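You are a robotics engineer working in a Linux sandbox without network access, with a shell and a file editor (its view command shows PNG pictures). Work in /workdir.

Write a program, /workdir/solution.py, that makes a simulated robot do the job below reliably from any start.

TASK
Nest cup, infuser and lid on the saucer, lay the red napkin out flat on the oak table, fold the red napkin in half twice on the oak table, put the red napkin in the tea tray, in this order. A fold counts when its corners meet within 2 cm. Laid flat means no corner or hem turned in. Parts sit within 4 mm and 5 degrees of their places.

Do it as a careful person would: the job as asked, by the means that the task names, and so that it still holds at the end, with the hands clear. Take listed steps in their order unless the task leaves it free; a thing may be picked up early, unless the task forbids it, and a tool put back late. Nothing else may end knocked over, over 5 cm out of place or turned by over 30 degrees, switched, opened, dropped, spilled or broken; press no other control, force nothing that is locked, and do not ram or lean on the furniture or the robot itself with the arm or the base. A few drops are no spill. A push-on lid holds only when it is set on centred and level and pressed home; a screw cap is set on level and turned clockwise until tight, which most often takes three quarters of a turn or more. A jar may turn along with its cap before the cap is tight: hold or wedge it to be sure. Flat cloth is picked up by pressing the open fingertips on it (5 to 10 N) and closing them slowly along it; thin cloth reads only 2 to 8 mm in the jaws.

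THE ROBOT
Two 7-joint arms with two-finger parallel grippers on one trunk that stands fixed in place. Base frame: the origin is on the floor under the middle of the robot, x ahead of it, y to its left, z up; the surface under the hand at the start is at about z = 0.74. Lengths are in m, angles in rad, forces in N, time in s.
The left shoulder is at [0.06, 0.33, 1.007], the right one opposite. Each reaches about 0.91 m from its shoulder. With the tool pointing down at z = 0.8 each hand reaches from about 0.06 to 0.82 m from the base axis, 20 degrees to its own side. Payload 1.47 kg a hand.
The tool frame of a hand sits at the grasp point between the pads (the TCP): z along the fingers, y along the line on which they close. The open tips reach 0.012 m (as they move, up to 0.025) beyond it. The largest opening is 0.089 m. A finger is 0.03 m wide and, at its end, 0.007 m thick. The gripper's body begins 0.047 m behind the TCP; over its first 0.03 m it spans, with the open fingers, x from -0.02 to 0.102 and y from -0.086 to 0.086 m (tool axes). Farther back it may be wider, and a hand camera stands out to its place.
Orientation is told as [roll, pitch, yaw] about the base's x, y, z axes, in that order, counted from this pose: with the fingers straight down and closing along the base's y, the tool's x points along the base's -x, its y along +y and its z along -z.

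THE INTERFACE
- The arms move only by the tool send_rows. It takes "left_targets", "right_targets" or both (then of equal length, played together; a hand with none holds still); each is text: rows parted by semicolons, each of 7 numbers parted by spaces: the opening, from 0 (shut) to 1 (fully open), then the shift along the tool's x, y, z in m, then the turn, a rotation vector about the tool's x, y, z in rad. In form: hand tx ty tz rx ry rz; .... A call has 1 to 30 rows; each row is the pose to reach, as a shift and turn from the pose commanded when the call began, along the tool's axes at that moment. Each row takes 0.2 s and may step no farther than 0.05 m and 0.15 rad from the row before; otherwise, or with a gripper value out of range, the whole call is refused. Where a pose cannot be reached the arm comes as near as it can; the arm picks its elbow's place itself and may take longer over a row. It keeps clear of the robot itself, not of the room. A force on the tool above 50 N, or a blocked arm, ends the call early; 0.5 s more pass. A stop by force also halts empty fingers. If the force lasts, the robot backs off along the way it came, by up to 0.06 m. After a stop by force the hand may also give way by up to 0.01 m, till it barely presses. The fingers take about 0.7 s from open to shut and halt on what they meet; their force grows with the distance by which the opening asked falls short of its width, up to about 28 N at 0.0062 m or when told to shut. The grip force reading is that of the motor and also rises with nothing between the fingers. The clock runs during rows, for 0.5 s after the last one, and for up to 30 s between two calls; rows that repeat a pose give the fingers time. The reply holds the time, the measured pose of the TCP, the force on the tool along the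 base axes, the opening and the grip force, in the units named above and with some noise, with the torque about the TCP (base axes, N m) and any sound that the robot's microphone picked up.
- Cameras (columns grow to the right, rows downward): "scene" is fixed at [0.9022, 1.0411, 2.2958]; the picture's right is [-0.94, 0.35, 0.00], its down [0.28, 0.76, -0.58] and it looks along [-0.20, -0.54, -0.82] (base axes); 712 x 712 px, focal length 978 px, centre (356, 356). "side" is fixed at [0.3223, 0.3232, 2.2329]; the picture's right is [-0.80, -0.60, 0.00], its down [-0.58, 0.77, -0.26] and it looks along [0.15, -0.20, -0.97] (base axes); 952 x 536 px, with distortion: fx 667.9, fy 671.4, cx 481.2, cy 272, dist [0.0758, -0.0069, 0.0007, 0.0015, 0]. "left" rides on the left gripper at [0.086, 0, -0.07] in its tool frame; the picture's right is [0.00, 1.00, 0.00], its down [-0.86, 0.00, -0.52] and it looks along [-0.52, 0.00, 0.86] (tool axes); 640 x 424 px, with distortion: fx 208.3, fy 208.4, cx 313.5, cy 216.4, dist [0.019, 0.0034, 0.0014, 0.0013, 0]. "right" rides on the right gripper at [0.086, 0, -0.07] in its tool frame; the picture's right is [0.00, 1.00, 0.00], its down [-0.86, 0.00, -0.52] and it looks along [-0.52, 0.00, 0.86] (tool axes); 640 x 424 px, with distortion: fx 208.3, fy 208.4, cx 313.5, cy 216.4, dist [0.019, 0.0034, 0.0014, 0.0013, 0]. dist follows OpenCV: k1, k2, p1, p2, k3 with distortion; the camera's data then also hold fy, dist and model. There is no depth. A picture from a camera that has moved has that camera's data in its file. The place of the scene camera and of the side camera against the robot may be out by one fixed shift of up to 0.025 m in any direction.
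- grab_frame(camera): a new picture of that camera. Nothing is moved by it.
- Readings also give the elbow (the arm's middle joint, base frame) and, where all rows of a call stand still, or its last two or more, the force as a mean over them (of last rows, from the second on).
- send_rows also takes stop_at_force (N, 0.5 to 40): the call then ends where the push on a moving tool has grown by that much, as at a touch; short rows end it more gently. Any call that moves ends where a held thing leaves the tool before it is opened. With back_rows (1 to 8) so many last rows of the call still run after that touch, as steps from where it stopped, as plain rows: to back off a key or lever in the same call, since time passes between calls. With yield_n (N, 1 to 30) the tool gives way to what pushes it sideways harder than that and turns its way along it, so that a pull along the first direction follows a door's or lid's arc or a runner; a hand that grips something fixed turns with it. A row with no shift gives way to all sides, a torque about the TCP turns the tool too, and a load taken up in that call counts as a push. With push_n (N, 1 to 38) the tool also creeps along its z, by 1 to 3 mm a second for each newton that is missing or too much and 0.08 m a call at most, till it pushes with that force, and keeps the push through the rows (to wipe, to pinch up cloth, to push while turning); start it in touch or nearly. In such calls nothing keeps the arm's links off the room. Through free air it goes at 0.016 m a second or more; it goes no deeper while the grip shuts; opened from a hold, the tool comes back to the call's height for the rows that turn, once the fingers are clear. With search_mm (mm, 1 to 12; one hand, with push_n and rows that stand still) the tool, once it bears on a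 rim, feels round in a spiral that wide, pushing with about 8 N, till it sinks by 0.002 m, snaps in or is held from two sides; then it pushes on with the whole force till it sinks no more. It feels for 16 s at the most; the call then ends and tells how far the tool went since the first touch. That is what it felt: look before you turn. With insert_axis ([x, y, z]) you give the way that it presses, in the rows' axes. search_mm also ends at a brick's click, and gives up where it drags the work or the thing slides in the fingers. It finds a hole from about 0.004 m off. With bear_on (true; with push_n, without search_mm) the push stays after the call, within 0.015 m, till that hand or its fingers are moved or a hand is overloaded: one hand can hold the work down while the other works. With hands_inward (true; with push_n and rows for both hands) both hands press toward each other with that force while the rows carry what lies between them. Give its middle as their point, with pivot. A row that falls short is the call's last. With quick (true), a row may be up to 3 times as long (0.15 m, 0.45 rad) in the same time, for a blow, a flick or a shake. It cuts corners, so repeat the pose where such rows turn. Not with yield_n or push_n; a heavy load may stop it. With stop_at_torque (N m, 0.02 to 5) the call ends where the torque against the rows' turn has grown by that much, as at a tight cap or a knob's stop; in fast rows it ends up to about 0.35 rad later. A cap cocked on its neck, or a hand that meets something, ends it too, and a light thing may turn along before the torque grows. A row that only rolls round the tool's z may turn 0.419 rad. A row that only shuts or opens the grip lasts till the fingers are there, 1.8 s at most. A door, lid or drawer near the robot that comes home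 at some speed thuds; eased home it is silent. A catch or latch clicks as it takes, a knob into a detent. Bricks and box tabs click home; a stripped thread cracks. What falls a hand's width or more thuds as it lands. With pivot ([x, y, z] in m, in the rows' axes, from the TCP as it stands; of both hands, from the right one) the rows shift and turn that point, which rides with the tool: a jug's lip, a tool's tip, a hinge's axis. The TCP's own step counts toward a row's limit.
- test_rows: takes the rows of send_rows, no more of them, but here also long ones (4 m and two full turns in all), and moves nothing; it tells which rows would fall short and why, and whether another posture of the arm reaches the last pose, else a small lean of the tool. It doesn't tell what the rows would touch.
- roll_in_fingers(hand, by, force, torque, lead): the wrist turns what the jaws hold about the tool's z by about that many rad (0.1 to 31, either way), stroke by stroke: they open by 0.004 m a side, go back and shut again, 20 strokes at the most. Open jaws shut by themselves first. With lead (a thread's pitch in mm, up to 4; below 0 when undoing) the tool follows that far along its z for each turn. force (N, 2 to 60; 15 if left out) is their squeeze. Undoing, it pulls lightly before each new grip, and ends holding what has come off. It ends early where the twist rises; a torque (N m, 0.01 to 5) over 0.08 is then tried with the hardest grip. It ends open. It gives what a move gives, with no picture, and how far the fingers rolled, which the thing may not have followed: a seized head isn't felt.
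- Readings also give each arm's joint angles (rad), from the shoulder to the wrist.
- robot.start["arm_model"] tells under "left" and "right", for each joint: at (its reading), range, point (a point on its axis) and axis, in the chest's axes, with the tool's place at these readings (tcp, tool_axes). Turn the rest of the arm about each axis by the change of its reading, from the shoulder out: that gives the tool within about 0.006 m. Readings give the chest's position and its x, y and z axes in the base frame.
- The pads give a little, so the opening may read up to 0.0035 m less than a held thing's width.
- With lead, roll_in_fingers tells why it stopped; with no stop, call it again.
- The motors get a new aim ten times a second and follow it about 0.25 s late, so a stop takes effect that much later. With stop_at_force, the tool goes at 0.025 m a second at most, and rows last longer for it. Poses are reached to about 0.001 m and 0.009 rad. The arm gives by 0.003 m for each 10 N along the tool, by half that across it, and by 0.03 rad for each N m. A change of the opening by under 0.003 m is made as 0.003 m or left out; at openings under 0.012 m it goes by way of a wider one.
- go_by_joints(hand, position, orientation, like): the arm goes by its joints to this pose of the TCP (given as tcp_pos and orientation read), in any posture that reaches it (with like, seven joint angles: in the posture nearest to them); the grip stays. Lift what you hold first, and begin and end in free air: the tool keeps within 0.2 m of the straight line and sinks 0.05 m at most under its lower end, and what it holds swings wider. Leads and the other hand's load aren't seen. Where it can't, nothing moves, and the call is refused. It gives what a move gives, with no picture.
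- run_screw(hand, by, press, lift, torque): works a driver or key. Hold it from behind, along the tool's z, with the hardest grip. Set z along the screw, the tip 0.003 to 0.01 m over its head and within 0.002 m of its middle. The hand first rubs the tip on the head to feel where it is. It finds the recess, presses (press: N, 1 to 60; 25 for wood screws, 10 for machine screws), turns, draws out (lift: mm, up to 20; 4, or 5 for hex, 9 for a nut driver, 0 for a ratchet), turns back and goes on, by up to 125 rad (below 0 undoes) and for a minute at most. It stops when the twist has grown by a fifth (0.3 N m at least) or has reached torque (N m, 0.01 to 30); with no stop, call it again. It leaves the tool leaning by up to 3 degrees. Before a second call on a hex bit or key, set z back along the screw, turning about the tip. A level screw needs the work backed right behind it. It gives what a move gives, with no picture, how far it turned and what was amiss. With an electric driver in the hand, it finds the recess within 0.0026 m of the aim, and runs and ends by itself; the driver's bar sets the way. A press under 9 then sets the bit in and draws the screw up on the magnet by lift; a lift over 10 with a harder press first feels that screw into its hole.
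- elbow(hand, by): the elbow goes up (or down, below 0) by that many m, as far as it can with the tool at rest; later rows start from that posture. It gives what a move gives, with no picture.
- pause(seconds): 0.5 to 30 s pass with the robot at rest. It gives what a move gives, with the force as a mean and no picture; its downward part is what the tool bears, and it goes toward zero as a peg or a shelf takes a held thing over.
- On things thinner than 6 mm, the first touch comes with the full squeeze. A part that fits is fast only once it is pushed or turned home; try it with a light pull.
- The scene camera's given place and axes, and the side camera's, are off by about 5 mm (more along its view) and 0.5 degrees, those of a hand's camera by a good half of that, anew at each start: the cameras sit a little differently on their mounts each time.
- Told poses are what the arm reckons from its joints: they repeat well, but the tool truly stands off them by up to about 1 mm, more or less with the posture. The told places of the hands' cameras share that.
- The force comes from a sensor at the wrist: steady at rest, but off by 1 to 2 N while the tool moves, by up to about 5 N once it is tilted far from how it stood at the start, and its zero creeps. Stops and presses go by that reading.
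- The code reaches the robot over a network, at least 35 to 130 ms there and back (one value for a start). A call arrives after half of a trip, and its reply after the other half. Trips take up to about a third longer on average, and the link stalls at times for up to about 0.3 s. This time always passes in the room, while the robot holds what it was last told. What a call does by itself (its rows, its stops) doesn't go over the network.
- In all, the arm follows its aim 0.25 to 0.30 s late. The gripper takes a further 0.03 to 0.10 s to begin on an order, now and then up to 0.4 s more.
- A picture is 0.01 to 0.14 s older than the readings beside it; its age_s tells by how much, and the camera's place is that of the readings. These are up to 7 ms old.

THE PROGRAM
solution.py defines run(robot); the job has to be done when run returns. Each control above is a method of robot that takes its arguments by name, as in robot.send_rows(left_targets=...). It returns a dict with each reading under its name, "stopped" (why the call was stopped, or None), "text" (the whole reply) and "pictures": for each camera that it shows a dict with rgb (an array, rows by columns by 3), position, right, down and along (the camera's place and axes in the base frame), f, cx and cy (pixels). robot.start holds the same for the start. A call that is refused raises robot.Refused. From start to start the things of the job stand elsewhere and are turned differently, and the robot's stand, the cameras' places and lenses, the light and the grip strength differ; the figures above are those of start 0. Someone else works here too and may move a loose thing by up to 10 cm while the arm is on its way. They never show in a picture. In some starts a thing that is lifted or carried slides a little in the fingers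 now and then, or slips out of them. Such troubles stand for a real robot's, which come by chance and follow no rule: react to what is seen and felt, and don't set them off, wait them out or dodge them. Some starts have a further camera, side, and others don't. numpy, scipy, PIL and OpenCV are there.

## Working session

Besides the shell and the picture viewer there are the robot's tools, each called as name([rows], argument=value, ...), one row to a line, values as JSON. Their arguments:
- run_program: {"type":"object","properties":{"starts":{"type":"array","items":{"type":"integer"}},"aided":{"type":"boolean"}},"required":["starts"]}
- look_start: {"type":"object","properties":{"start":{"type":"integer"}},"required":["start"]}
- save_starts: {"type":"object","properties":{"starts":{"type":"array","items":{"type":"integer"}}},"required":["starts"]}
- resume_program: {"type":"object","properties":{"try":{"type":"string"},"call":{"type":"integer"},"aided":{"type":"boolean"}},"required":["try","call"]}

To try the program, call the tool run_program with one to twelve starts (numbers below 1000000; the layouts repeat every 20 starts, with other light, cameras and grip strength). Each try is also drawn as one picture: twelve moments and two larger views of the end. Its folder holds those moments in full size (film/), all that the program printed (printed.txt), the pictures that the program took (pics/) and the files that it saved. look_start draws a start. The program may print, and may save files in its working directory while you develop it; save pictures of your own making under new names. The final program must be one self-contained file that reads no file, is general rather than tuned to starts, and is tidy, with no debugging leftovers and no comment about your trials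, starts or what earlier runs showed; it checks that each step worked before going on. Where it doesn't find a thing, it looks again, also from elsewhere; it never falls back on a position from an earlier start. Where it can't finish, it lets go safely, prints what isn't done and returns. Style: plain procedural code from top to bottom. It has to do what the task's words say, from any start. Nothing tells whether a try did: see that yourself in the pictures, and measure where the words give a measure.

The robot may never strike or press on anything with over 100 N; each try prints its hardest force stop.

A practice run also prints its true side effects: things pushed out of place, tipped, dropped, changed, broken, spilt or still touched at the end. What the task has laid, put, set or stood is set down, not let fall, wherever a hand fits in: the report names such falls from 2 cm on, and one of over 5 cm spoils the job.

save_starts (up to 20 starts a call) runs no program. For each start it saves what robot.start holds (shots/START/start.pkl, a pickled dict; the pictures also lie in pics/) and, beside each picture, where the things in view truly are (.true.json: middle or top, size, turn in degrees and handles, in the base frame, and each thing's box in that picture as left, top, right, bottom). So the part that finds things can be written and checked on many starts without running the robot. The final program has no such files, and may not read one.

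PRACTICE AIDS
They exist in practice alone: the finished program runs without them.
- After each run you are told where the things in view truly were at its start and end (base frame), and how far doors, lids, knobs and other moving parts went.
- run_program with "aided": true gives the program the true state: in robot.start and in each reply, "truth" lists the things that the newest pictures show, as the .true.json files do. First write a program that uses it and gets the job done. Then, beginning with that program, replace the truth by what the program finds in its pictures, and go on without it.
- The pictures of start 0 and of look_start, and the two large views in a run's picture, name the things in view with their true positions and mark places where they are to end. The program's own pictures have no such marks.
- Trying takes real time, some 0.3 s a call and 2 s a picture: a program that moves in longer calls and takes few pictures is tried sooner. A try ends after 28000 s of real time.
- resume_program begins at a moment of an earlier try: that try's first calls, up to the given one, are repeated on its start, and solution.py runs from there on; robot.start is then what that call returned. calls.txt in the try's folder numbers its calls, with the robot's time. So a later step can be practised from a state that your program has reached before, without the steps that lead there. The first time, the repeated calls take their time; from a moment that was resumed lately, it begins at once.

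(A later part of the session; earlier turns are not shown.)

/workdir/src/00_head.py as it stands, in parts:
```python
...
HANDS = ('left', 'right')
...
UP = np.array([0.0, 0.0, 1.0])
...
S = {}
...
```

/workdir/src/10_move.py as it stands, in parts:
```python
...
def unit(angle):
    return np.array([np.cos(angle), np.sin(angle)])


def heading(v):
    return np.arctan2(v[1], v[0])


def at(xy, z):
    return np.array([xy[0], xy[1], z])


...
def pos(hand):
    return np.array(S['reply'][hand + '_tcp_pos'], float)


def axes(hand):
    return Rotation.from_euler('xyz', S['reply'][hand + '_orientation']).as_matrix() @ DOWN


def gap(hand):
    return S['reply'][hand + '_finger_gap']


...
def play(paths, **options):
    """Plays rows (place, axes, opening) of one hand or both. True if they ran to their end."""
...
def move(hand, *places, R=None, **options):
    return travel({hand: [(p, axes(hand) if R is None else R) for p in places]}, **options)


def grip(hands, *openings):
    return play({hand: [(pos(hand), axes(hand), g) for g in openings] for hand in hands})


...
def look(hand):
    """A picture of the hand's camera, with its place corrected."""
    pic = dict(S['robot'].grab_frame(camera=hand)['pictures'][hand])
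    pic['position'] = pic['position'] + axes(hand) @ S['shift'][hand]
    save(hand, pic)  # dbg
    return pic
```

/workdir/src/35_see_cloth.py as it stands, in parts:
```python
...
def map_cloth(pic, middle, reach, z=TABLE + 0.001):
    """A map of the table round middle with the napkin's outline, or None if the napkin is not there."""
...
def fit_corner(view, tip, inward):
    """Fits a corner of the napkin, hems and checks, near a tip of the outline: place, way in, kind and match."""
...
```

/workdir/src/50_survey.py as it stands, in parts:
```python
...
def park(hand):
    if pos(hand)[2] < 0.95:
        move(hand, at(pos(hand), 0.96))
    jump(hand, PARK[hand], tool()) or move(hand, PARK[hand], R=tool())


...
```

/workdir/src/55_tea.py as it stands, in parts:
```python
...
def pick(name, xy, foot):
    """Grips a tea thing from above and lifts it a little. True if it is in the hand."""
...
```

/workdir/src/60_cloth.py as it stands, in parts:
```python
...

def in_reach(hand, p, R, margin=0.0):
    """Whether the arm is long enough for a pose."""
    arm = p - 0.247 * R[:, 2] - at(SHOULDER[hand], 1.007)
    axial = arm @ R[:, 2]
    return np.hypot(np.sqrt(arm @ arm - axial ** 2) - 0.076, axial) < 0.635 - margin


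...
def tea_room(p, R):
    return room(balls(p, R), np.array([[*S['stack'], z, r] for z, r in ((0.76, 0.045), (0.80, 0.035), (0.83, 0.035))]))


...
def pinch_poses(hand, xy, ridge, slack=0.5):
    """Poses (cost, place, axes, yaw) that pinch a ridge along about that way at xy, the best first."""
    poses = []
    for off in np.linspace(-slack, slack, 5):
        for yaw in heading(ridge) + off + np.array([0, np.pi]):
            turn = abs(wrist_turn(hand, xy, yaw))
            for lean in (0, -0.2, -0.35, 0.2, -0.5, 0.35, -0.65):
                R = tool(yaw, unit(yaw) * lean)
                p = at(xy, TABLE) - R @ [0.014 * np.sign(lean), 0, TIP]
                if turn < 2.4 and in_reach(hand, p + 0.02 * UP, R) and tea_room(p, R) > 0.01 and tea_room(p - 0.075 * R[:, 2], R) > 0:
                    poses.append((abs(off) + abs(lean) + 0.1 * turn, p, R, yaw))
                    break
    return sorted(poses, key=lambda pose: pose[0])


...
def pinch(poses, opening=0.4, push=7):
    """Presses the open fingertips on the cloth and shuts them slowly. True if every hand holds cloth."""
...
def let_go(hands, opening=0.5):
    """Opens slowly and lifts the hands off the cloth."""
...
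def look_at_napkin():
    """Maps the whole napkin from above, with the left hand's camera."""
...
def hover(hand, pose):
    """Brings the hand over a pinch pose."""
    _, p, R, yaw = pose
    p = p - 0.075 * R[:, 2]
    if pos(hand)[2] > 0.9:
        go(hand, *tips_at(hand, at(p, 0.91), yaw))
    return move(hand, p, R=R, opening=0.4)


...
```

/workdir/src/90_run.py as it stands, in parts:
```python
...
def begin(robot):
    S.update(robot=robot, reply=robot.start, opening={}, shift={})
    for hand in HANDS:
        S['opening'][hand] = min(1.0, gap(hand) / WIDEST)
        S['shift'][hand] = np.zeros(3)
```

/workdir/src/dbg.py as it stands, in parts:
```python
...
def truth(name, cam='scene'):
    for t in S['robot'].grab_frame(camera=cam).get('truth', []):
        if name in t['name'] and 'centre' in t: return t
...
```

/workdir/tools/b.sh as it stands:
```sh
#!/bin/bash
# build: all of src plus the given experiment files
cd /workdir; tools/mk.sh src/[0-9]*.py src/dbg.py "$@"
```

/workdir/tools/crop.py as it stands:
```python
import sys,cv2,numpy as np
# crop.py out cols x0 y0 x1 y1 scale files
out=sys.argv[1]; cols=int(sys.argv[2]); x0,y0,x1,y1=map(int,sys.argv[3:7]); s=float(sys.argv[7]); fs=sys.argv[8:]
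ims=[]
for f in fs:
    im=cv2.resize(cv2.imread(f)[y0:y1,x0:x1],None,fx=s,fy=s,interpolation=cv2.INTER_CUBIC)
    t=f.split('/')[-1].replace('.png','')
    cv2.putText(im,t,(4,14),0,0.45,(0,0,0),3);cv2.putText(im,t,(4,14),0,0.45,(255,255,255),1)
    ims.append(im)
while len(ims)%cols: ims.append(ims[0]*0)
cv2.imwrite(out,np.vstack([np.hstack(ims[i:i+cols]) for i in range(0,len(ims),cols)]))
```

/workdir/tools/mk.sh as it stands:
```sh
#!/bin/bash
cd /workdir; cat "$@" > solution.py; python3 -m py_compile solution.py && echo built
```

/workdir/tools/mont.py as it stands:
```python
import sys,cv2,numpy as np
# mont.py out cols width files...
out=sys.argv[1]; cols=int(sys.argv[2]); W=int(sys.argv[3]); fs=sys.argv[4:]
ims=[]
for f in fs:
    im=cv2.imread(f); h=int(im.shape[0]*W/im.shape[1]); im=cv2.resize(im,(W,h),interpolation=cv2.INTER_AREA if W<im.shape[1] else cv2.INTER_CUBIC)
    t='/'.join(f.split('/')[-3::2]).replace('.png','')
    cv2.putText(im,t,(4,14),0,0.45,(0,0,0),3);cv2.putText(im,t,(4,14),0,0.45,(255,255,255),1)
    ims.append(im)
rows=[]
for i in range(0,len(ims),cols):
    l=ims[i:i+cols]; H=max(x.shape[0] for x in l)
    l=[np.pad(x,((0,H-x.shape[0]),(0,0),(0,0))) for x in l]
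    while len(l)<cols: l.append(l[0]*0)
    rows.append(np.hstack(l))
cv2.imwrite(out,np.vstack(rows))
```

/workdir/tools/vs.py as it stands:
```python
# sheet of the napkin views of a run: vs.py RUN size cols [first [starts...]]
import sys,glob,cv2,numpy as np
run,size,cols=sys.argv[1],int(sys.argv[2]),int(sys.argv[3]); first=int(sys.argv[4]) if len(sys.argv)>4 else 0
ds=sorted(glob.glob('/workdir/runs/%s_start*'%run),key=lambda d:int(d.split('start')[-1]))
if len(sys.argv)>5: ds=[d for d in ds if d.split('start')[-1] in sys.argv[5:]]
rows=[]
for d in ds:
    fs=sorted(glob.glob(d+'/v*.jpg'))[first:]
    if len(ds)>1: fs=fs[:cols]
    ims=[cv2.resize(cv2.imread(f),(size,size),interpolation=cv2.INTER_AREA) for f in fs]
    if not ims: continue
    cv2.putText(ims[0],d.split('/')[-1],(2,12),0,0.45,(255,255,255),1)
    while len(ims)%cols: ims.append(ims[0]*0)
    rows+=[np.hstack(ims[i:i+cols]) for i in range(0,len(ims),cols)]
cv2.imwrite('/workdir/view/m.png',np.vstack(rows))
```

```bash
cd /workdir; for n in 0 2 4 7 10; do echo == $n; grep -vE "TRUE|close look (left|right)" runs/042_start$n/log.txt | tail -n +6 | sed -E 's/stopped in row [0-9]+ //; s/np.float64//g; s/array//g; s/ +/ /g' | cut -c1-120 | head -24; done; python3 tools/vs.py 042 220 6
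```

```text
== 0
 29.8 31 drag [0.5927 0.5219] 0.91 [0.6796 0.2863] 0.52
 42.9 53 pinched {'left': 0.0021}
 57.0 84 pair [0.687 0.3229] 0.78 [0.6885 0.1345] 0.95
 60.5 87 close look fails left
 64.1 92 pair [0.6866 0.3238] 0.82 [0.69 0.1354] 0.96
 68.6 95 close look fails left
 72.2 100 pair [0.6879 0.3205] 0.81 [0.689 0.1359] 0.95
 79.5 107 close look fails right
 88.0 114 pair [0.6876 0.3208] 0.82 [0.6886 0.134 ] 0.96
 96.4 122 close look fails right
 103.6 130 pair [0.6861 0.3219] 0.81 [0.689 0.1344] 0.94
 107.9 133 close look fails left
== 2
 25.6 31 drag [0.5435 0.2694] 0.96 [0.713 0.1162] 0.94
 41.3 60 pinched {'left': 0.0024}
 57.3 94 pair [0.6874 0.0296] 0.96 [0.394 0.0041] 0.37
 77.7 131 pinched {'left': 0.0021, 'right': 0.0021}
 77.7 131 lay way 1 half 0.140 {'left': (3.9269908169872414), 'right': (5.497787143782138)}
 87.4 163 stop: (left hand): the force on the tool changed by as much {'left': ([0.4799, 0.2509, 1.135 ]), 'right': ([ 0
 87.4 163 taut 0.294 0.0015 0.0021
 110.2 206 flat? [0.0248 0.4085 0.2726 0.3015] area 0.0886 out -0.0046 0.2176 [0.66, 0.68, 0.69, 0.85]
 110.2 206 pair [0.6426 0.247 ] 0.69 [0.3709 0.2695] 0.85
 115.2 211 close look fails left
 118.6 217 pair [0.6427 0.2469] 0.69 [0.3702 0.2688] 0.82
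 122.1 220 close look fails left
 125.5 226 flat? [0.0257 0.4081 0.2743 0.3018] area 0.0887 out -0.0050 0.2159 [0.67, 0.67, 0.67, 0.83]
 125.5 226 pair [0.6432 0.2469] 0.67 [0.3698 0.2689] 0.83
 129.2 229 close look fails left
 132.6 234 pair [0.643 0.2468] 0.72 [0.3706 0.2693] 0.82
 135.9 236 jump refused right [0.3843 0.2533 0.9354] -0.8600623120799193 it found no way there; nothing moved
 140.1 240 stop: out of reach {'right': ([0.3924, 0.1804, 0.9552])}
 140.9 241 stop: out of reach {'right': ([0.3928, 0.1808, 0.9547])}
== 4
 26.4 27 drag [0.566 0.5182] 0.81 [0.6649 0.2642] 0.95
 41.4 56 pinched {'left': 0.002}
 55.8 84 pair [0.4649 0.4352] 0.92 [0.387 0.1291] 0.30
 84.1 144 pinched {'left': 0.0, 'right': 0.002}
 103.8 180 drag [0.4548 0.4297] 0.76 [0.693 0.1652] 0.95
 115.1 198 pinched {'left': 0.002}
 133.2 240 pair [0.4585 0.4302] 0.77 [0.3635 0.1146] 0.90
 152.0 276 pinched {'left': 0.0, 'right': 0.002}
 170.6 309 pair [0.6985 0.2167] 0.90 [0.3648 0.1159] 0.35
 186.2 334 pinched {'left': 0.002, 'right': 0.002}
 186.2 334 lay way 1 half 0.140 {'left': (3.926990816987241), 'right': (5.497787143782138)}
 194.4 364 taut 0.349 0.002 0.002
 216.7 436 pair [0.642 0.397] 0.33 [0.407 0.2502] 0.95
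 220.2 441 close look fails left
== 7
 23.7 28 drag [0.4705 0.4506] 0.92 [0.6208 0.3358] 0.65
 34.8 50 pinched {'left': 0.0013}
 49.0 78 flat? [0.2932 0.2638 0.0218 0.2159] area 0.0494 out -0.0184 0.1309 [0.81, 0.98, 0.67, 0.68]
 49.0 78 pair [0.69 0.3323] 0.98 [0.426 0.2048] 0.81
 64.4 105 pinched {'left': 0.0013, 'right': 0.0023}
 64.4 105 lay way 1 half 0.134 {'left': (3.926990816987242), 'right': (5.497787143782138)}
 70.6 126 stop: (right hand): the force on the tool changed by as muc {'left': ([0.4807, 0.466 , 1.1357]), 'right': ([0.
 70.6 126 taut 0.282 0.0 0.0023
 90.7 184 drag [0.4953 0.3098] 0.53 [0.4134 0.1849] 0.60
 104.9 227 pinched {'left': 0.0029}
 116.6 271 drag [0.395 0.2652] 0.49 [0.481 0.0883] 0.43
 146.8 348 pinched {'left': 0.0252}
 170.8 419 drag [0.4028 0.2751] 0.48 [0.4831 0.0894] 0.54
 183.0 450 pinched {'left': 0.0}
 194.4 464 drag [0.5206 0.2767] 0.40 [0.401 0.1181] 0.55
 204.7 497 pinched {'left': 0.002}
== 10
 25.6 29 pair [0.6178 0.4253] 0.81 [0.6275 0.2133] 0.30
 45.5 74 pinched {'left': 0.002, 'right': 0.0035}
 45.5 74 lay way 1 half 0.078 {'left': (3.9269908169872414), 'right': (5.497787143782138)}
 53.7 114 stop: (left hand): the force on the tool changed by as muc {'left': ([0.4797, 0.2534, 1.1355]), 'right': ([0.4
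 53.7 114 taut 0.244 0.0011 0.0035
 75.3 186 drag [0.4622 0.1081] 0.55 [0.551 0.0231] 0.83
 89.5 223 pinched {'left': 0.002}
 106.9 271 drag [0.4658 0.1059] 0.57 [ 0.4363 -0.0144] 0.62
 110.5 274 close look fails left
 114.2 278 drag [0.3118 0.0928] 0.38 [ 0.3641 -0.0192] 0.50
 118.3 281 close look fails left
 122.0 286 drag [0.3132 0.0938] 0.34 [ 0.4394 -0.0122] 0.56
 126.1 289 close look fails left
 129.8 293 drag [0.312 0.0933] 0.35 [ 0.3658 -0.0187] 0.50
 133.7 296 close look fails left
```

View /workdir/view/m.png

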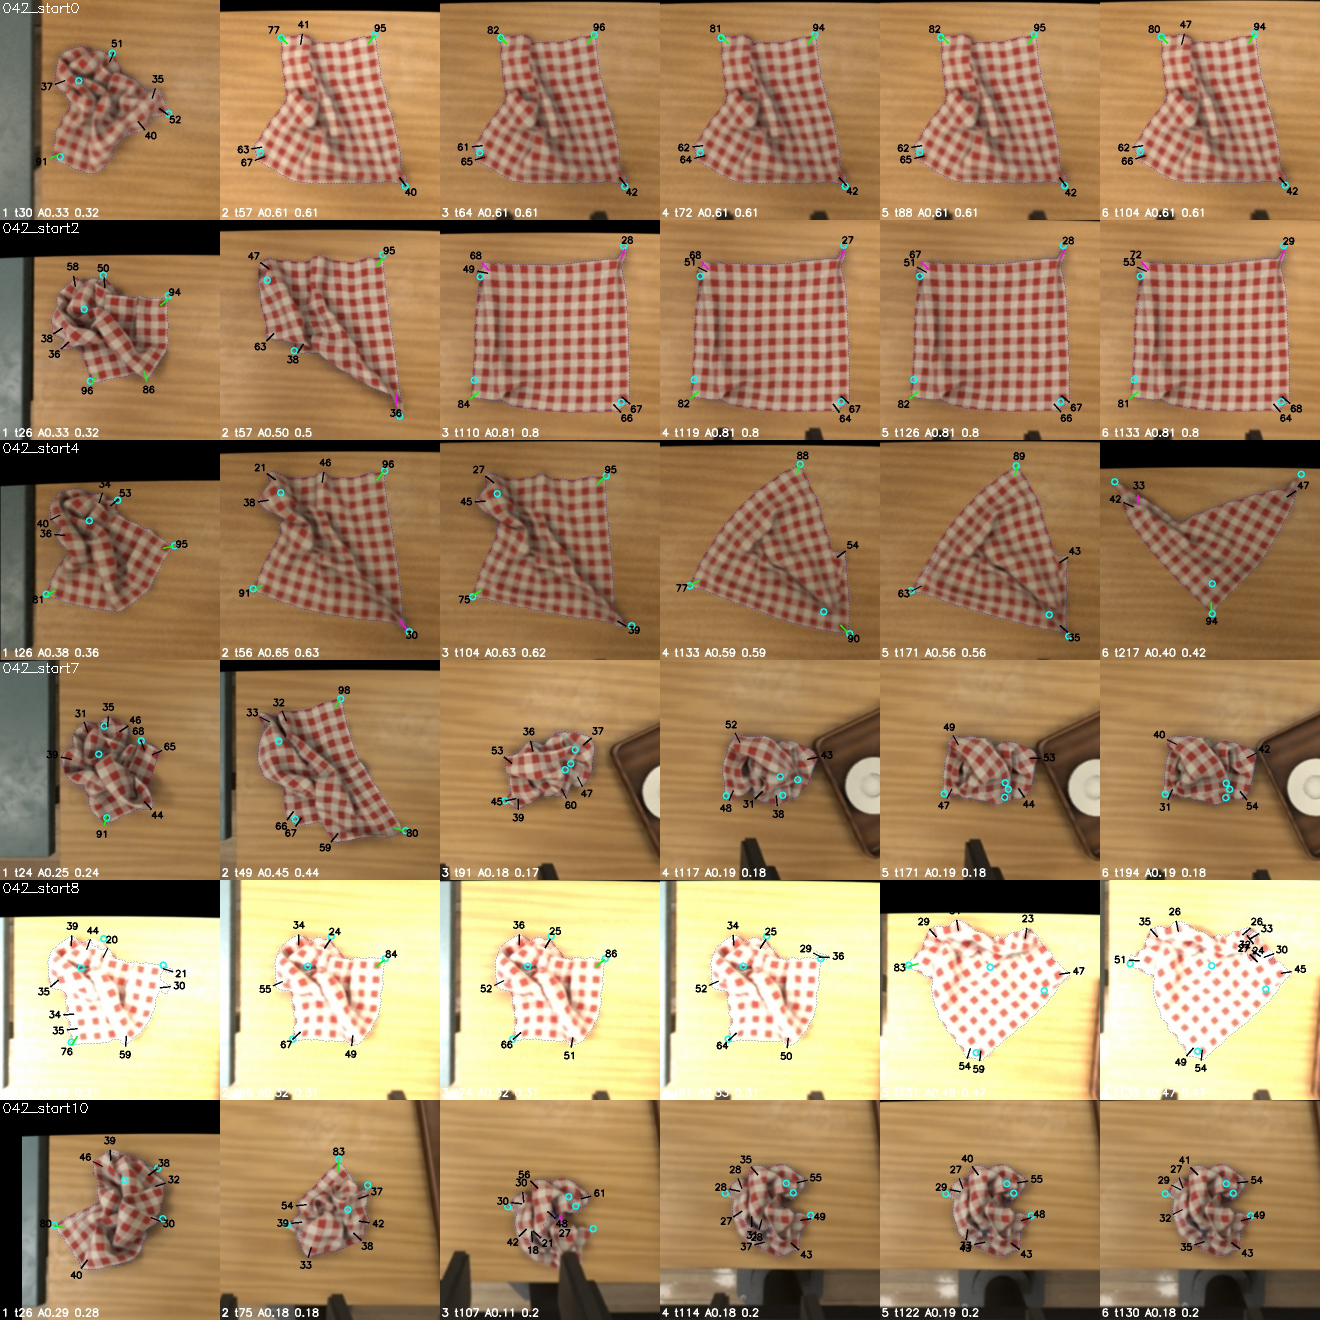

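```bash
cd /workdir && cat > tools/pick.py <<'EOF'
# pick.py RUN_DIR t1 t2 ... : the hand pictures taken nearest to these times -> file names
import sys,glob
d='/workdir/runs/'+sys.argv[1]
sh=[l.split() for l in open(d+'/shots.txt')]
fs={h:[f for f in sorted(glob.glob(d+'/pics/*_%s.png'%h)) if '/000_' not in f] for h in ('left','right')}
idx={'left':0,'right':0}; out=[]
for s in sh:
    out.append((float(s[2]),fs[s[1]][idx[s[1]]])); idx[s[1]]+=1
for t in sys.argv[2:]: print(min(out,key=lambda o:abs(o[0]-float(t)))[1])
EOF
grep "close look" runs/042_start4/log.txt | head -4; python3 tools/mont.py view/m.png 4 400 $(python3 tools/pick.py 042_start0 60.5 79.5) $(python3 tools/pick.py 042_start2 115.2) $(python3 tools/pick.py 042_start4 220 60 138) $(python3 tools/pick.py 042_start10 110.5 118.3); sed -n 38,62p runs/042_start4/calls.txt | cut -c1-150
```

```text
  30.3   31    close look left [ 0.7035 -0.5   ] 0.95 0.92
  60.0   88    close look left [ 1.2376 -0.5   ] 0.92 0.92
  63.2   92    close look right [-4.     -5.5858] 0.30 0.24
 108.0  183    close look left [0.     0.1863] 0.95 0.97
38 63.2 s send_rows
39 63.3 s grab_frame
40 64.7 s send_rows
41 82.9 s send_rows
42 84.1 s send_rows
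43 85.9 s send_rows
44 87.3 s send_rows
45 88.7 s send_rows
46 89.5 s send_rows
47 91.5 s go_by_joints
48 92.5 s send_rows
49 95.1 s send_rows
50 96.5 s send_rows
51 97.9 s send_rows
52 98.7 s send_rows
53 101.4 s go_by_joints
54 103.8 s send_rows
55 103.9 s grab_frame
56 104.1 s grab_frame
57 106.0 s go_by_joints
58 108.0 s send_rows
59 108.1 s grab_frame
60 109.7 s send_rows
61 113.9 s send_rows
62 115.1 s send_rows
```

View /workdir/view/m.png

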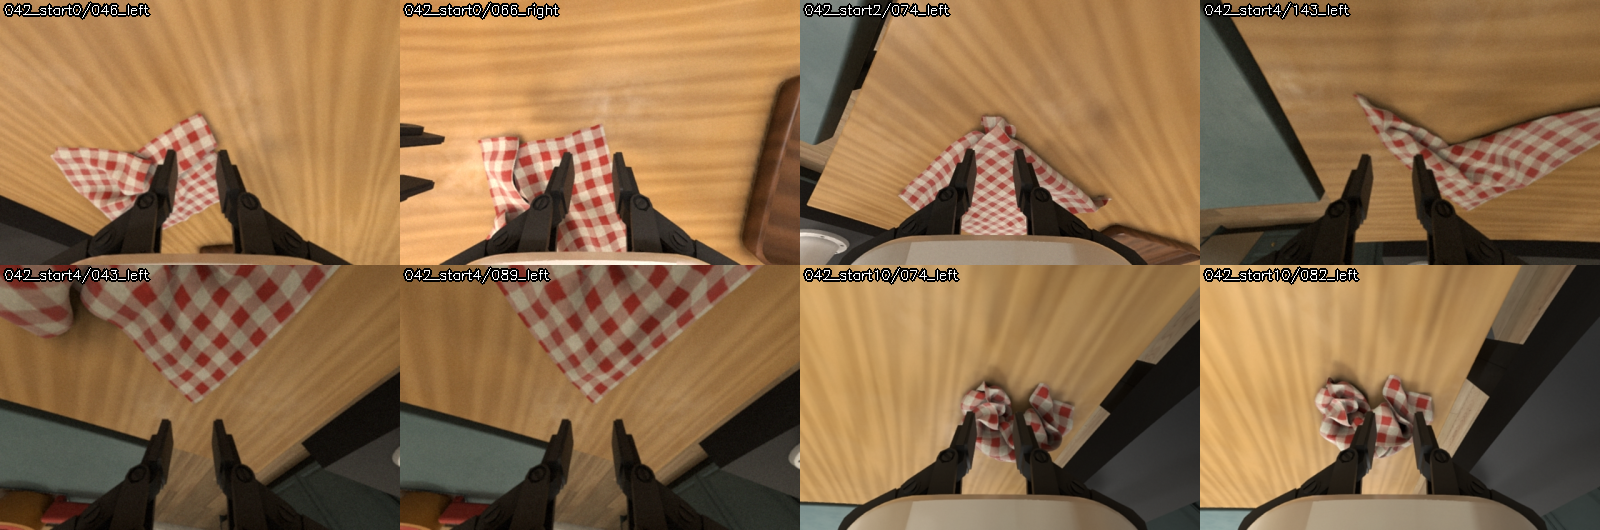

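```bash
cd /workdir && cat > exp/p1.py <<'EOF'
def run(robot):
    begin(robot)
    for h in HANDS: S['opening'][h]=0.4
    for h in HANDS: print(h, pos(h), S['reply'][h+'_orientation'], S['reply'][h+'_wrist_force'], gap(h))
    opening=0.4
    openings = [opening] * 6 + list(np.linspace(opening, 0.1, round((opening - 0.1) / 0.06) + 1)[1:]) + [0, 0]
    look('left')
    t=S['reply']['time']
    play({hand: [(pos(hand), axes(hand), g) for g in openings[:6]] for hand in HANDS}, push_n=7)
    for h in HANDS: print(S['reply']['time']-t,h, pos(h), S['reply'][h+'_wrist_force'], gap(h))
    look('left')
    play({hand: [(pos(hand), axes(hand), g) for g in openings[5:]] for hand in HANDS}, push_n=7)
    for h in HANDS: print(S['reply']['time']-t,h, pos(h), S['reply'][h+'_wrist_force'], gap(h))
    look('left'); look('right')
    print(S['reply']['text'][-600:])
EOF
tools/b.sh exp/p1.py; for n in 0 2 4 7 8 10; do awk '{d=$2-p; p=$2; if (d>9) printf "%s:%s:%.0f ", $1,$4,d}' runs/042_start$n/calls.txt; echo; done
```

```text
built


41:send_rows:18 
80:send_rows:23 84:send_rows:11 
26:send_rows:9 
```

resume_program(try="042_start4", call=40, aided=true)

```text
start 4: the program ran to its end; ended at 70 s after 6 calls; force stops 0; side effects: napkin is still touched; picture: runs/043_start4/film.png
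truly, at the start (base frame, m): green cup middle [0.538, -0.135, 0.783], turned 17.0 degrees; steel infuser middle [0.571, -0.24, 0.777], turned 17.0 degrees; green lid middle [0.459, -0.218, 0.761], turned 17.0 degrees; red napkin middle [0.672, 0.414, 0.755], its own corners [[0.716, 0.432, 0.742], [0.757, 0.375, 0.741], [0.666, 0.261, 0.741], [0.569, 0.518, 0.741]], 36% lying open; oak table top [0.674, -0.085, 0.74], turned 90.0 degrees; tea tray top [0.535, -0.194, 0.746], turned -163.0 degrees; tea tray middle [0.535, -0.194, 0.751], turned -163.0 degrees; saucer middle [0.686, -0.146, 0.752], turned 17.0 degrees
truly, at the end (base frame, m): green cup middle [0.538, -0.135, 0.783], turned 17.0 degrees; steel infuser middle [0.571, -0.24, 0.777], turned 17.0 degrees; green lid middle [0.459, -0.218, 0.761], turned 17.0 degrees; red napkin middle [0.556, 0.281, 0.75], its own corners [[0.659, 0.38, 0.741], [0.697, 0.164, 0.741], [0.38, 0.124, 0.756], [0.462, 0.431, 0.74]], 58% lying open; oak table top [0.674, -0.085, 0.74], turned 90.0 degrees; tea tray top [0.535, -0.194, 0.746], turned -163.0 degrees; tea tray middle [0.535, -0.194, 0.751], turned -163.0 degrees; saucer middle [0.686, -0.146, 0.752], turned 17.0 degrees
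left [0.4749 0.4162 0.7684] [0.002, -0.002, 2.018] [-0.2, 0.1, -0.3] 0.0355
right [0.4    0.136  0.7677] [-0.002, 0.002, -2.473] [-0.1, -0.2, 0.1] 0.0352
1.8999999999999915 left [0.4752 0.416  0.7658] [-1.8, 0.3, 7.9] 0.036
1.8999999999999915 right [0.4001 0.1382 0.7643] [-1.9, -1.7, 7.9] 0.036
5.599999999999994 left [0.4762 0.4158 0.7656] [-1.4, -1.3, 7.6] 0.0
5.599999999999994 right [0.3996 0.1395 0.7649] [-1.3, 1.1, 7.3] 0.002
79]
right_tcp_pos: [0.3996, 0.1395, 0.7649]
right_orientation: [-0.002, 0.005, -2.477]
right_wrist_force: [-1.3, 1.1, 7.3]
right_mean force: [-1.07, 0.87, 6.9]
right_ft_torque: [0.06, -0.04, 0.02]
right_finger_gap: 0.002
right_gripper_force: 20.2
right_joint angles: [0.939, 0.63, 0.005, 1.777, -0.003, 0.73, 0.281]
right_elbow: [0.187, -0.156, 1.213]
left joints allow a turn about the tool's z of: [2.443, -5.061]
right joints allow a turn about the tool's z of: [3.316, -3.84]
chest position: [-0.0002, -0.0002, 1.0069]
chest axes: [[1.0, 0.0, 0.0003], [0.0, 1.0, 0.0001], [-0.0003, -0.0001, 1.0]]
```

```bash
cd /workdir && python3 tools/mont.py view/m.png 4 400 runs/043_start4/pics/*t.png >/dev/null; python3 tools/crop.py view/m.png 4 210 130 420 320 1.7 $(ls runs/043_start4/pics/*t.png | tail -4); grep -E "TRUE" runs/042_start4/log.txt | sed -n 2p
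```

```text
  55.8   84    TRUE  napkin {'centre': [0.556, 0.281, 0.749], 'top_z': 0.789, 'own_corners': [[0.659, 0.38, 0.741], [0.703, 0.172, 0.741], [0.381, 0.123, 0.758], [0.467, 0.435, 0.741]], 'lies_open': 0.63}
```

View /workdir/view/m.png

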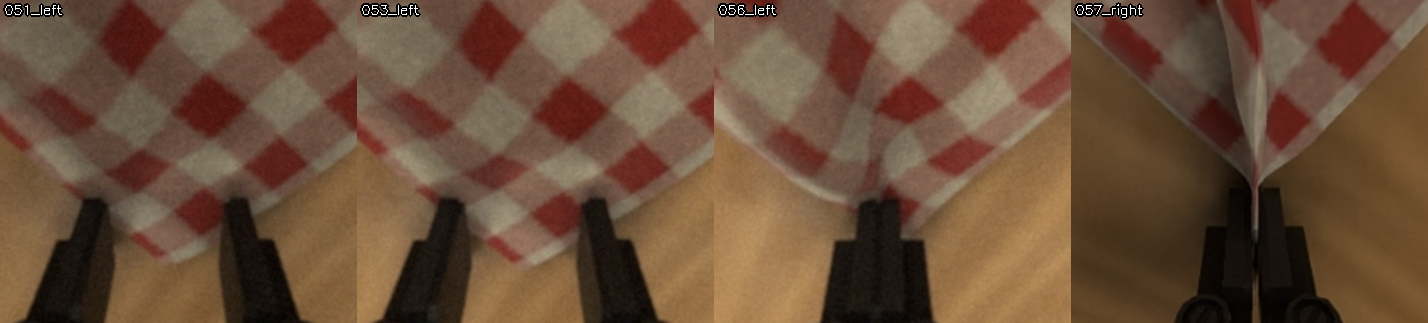

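```bash
cd /workdir && python3 - <<'EOF'
s=open('src/60_cloth.py').read()
s=s.replace("    p = p - 0.075 * R[:, 2]\n","    p = p - R @ HOVER\n").replace("tea_room(p - 0.075 * R[:, 2], R)","tea_room(p - R @ HOVER, R)")
s=s.replace("\n\ndef in_reach","HOVER = np.array([0.035, 0.0, 0.08])\n\n\ndef in_reach",1)
open('src/60_cloth.py','w').write(s)
EOF
cat >> src/dbg.py <<'EOF'
import os
def ticket(name):
    for k in range(100):
        try:
            os.mkdir('/tmp/tk_%s_%d' % (name, k)); return k
        except FileExistsError: pass
def setup(robot, edge=0.54, lane=0.25, stack=(0.49, -0.45)):
    begin(robot); S.update(edge=edge, lane=lane, stack=np.array(stack))
    for h in HANDS:
        if gap(h) < 0.012: S['opening'][h] = 0.0
def tc(cam='scene'):
    return np.array(truth('napkin', cam)['own_corners'])
EOF
cat > exp/p2.py <<'EOF'
VAR = [[(0.015,0.015,0.4,0,7),(0.02,0.02,0.4,0,7),(0.015,0.015,0.3,0,7),(0.02,0.02,0.3,0,7)],
       [(0.024,0.012,0.4,1,7),(0.017,0.012,0.28,1,7),(0.03,0.012,0.4,1,7),(0.02,0.012,0.33,1,7)],
       [(0.015,0.015,0.4,0,4),(0.015,0.015,0.4,0,11),(0.02,0.02,0.48,0,7),(0.024,0.024,0.4,0,7)]]
def run(robot):
    setup(robot); k=ticket('p2'); h='left'; out=[]
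    if S['opening'][h]==0: let_go([h])
    park('right'); grip([h],0.4)
    for a,b,g,mode,push in VAR[k]:
        row=[]
        for i in range(4):
            C=tc()[:,:2]; c=C[i]; u=unit(heading(C[(i+1)%4]-c)); v=unit(heading(C[i-1]-c)); inw=unit(heading(u+v))
            if abs(u[1])<abs(v[1]): u,v=v,u
            ridge=v if mode else inw
            pose=pinch_poses(h,c+a*u+b*v,ridge,0.0)[0]
            hover(h,pose)
            view=map_cloth(look(h),c,0.12); t=fit_corner(view,c,inw)
            if t['match']>0.7:
                w=t['in']; hs=[unit(heading(w)+s*np.pi/4) for s in (-1,1)]; u,v=sorted(hs,key=lambda x:-abs(x[1])); c=t['at']
                pose=pinch_poses(h,c+a*u+b*v,v if mode else w,0.0)[0]
            t0=S['reply']['time']
            pinch({h:pose[1:3]},g,push); move(h,pos(h)+0.025*UP,step=0.015); look(h)
            row.append('k%d m%.2f g%.1f t%.0f'%(t['kind'],t['match'],gap(h)*1000,S['reply']['time']-t0))
            move(h,pose[1]+0.002*UP,step=0.015)
            play({h:[(pos(h),axes(h),x) for x in [0,0,0,*np.linspace(0.1,g+0.04,6)]]},push_n=2)
            move(h,pos(h)+0.08*UP); move(h,at(pos(h),0.92))
        print((a,b,g,mode,push),row)
    S['napkin']=C.mean(0); look_at_napkin()
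EOF
rm -rf /tmp/tk_*; tools/b.sh exp/p2.py
```

```text
built
```

resume_program(try="015_start0", call=101, aided=true)

```text
start 0: the program ran to its end; ended at 519 s after 214 calls; force stops 0; side effects: none; picture: runs/044_start0/film.png
truly, at the start (base frame, m): green cup middle [0.584, -0.339, 0.783], turned -108.0 degrees; steel infuser middle [0.48, -0.305, 0.777], turned -108.0 degrees; green lid middle [0.563, -0.227, 0.761], turned -108.0 degrees; red napkin middle [0.708, 0.429, 0.758], its own corners [[0.748, 0.464, 0.741], [0.803, 0.397, 0.744], [0.682, 0.284, 0.741], [0.596, 0.501, 0.741]], 32% lying open; oak table top [0.674, -0.085, 0.74], turned 90.0 degrees; tea tray top [0.538, -0.303, 0.746], turned 72.0 degrees; tea tray middle [0.538, -0.303, 0.751], turned 72.0 degrees; saucer middle [0.49, -0.453, 0.752], turned -108.0 degrees
truly, at the end (base frame, m): green cup middle [0.584, -0.339, 0.783], turned -108.0 degrees; steel infuser middle [0.48, -0.305, 0.777], turned -108.0 degrees; green lid middle [0.563, -0.227, 0.761], turned -108.0 degrees; red napkin middle [0.461, 0.292, 0.741], its own corners [[0.583, 0.49, 0.746], [0.658, 0.165, 0.742], [0.336, 0.097, 0.746], [0.263, 0.411, 0.74]], 98% lying open; oak table top [0.674, -0.085, 0.74], turned 90.0 degrees; tea tray top [0.538, -0.303, 0.746], turned 72.0 degrees; saucer middle [0.49, -0.453, 0.752], turned -108.0 degrees; tea tray middle [0.538, -0.303, 0.751], turned 72.0 degrees
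(0.015, 0.015, 0.4, 0, 7) ['k2 m0.94 g2.1 t13', 'k1 m0.94 g0.0 t13', 'k0 m0.96 g2.1 t8', 'k3 m0.92 g0.0 t13']
(0.02, 0.02, 0.4, 0, 7) ['k2 m0.98 g2.1 t8', 'k1 m0.96 g0.0 t13', 'k0 m0.97 g2.1 t8', 'k3 m0.97 g0.0 t14']
(0.015, 0.015, 0.3, 0, 7) ['k2 m0.97 g2.1 t7', 'k1 m0.92 g0.0 t13', 'k0 m0.98 g2.1 t8', 'k3 m0.97 g1.2 t8']
(0.02, 0.02, 0.3, 0, 7) ['k2 m0.97 g2.1 t8', 'k1 m0.95 g0.0 t8', 'k0 m0.97 g2.1 t12', 'k3 m0.95 g0.0 t12']
```

resume_program(try="015_start0", call=101, aided=true)

```text
start 0: the program ran to its end; ended at 515 s after 214 calls; force stops 0; side effects: none; picture: runs/045_start0/film.png
truly, at the start (base frame, m): green cup middle [0.584, -0.339, 0.783], turned -108.0 degrees; steel infuser middle [0.48, -0.305, 0.777], turned -108.0 degrees; green lid middle [0.563, -0.227, 0.761], turned -108.0 degrees; red napkin middle [0.708, 0.429, 0.758], its own corners [[0.748, 0.464, 0.741], [0.803, 0.397, 0.744], [0.682, 0.284, 0.741], [0.596, 0.501, 0.741]], 32% lying open; oak table top [0.674, -0.085, 0.74], turned 90.0 degrees; tea tray top [0.538, -0.303, 0.746], turned 72.0 degrees; tea tray middle [0.538, -0.303, 0.751], turned 72.0 degrees; saucer middle [0.49, -0.453, 0.752], turned -108.0 degrees
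truly, at the end (base frame, m): green cup middle [0.584, -0.339, 0.783], turned -108.0 degrees; steel infuser middle [0.48, -0.305, 0.777], turned -108.0 degrees; green lid middle [0.563, -0.227, 0.761], turned -108.0 degrees; red napkin middle [0.459, 0.307, 0.741], its own corners [[0.59, 0.5, 0.747], [0.619, 0.21, 0.741], [0.328, 0.119, 0.741], [0.29, 0.423, 0.741]], 96% lying open; oak table top [0.674, -0.085, 0.74], turned 90.0 degrees; tea tray top [0.538, -0.303, 0.746], turned 72.0 degrees; saucer middle [0.49, -0.453, 0.752], turned -108.0 degrees; tea tray middle [0.538, -0.303, 0.751], turned 72.0 degrees
(0.024, 0.012, 0.4, 1, 7) ['k2 m0.95 g1.6 t13', 'k1 m0.94 g1.6 t9', 'k0 m0.98 g1.6 t8', 'k3 m0.91 g1.2 t13']
(0.017, 0.012, 0.28, 1, 7) ['k2 m0.96 g1.6 t13', 'k1 m0.82 g2.1 t17', 'k0 m0.88 g0.0 t13', 'k3 m0.97 g1.6 t7']
(0.03, 0.012, 0.4, 1, 7) ['k2 m0.96 g2.1 t8', 'k1 m0.87 g1.6 t8', 'k0 m0.97 g2.1 t13', 'k3 m0.95 g2.1 t12']
(0.02, 0.012, 0.33, 1, 7) ['k2 m0.97 g1.2 t13', 'k0 m0.35 g2.1 t8', 'k0 m0.96 g1.6 t8', 'k2 m0.38 g1.6 t8']
```

```bash
ls -la --time-style=full-iso -d /tmp/tk_*
```

```text
drwxr-xr-x 2 agent agent 4096 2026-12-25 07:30:28.760582415 +0000 /tmp/tk_p2_0
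drwxr-xr-x 2 agent agent 4096 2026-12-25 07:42:09.908608041 +0000 /tmp/tk_p2_1
```

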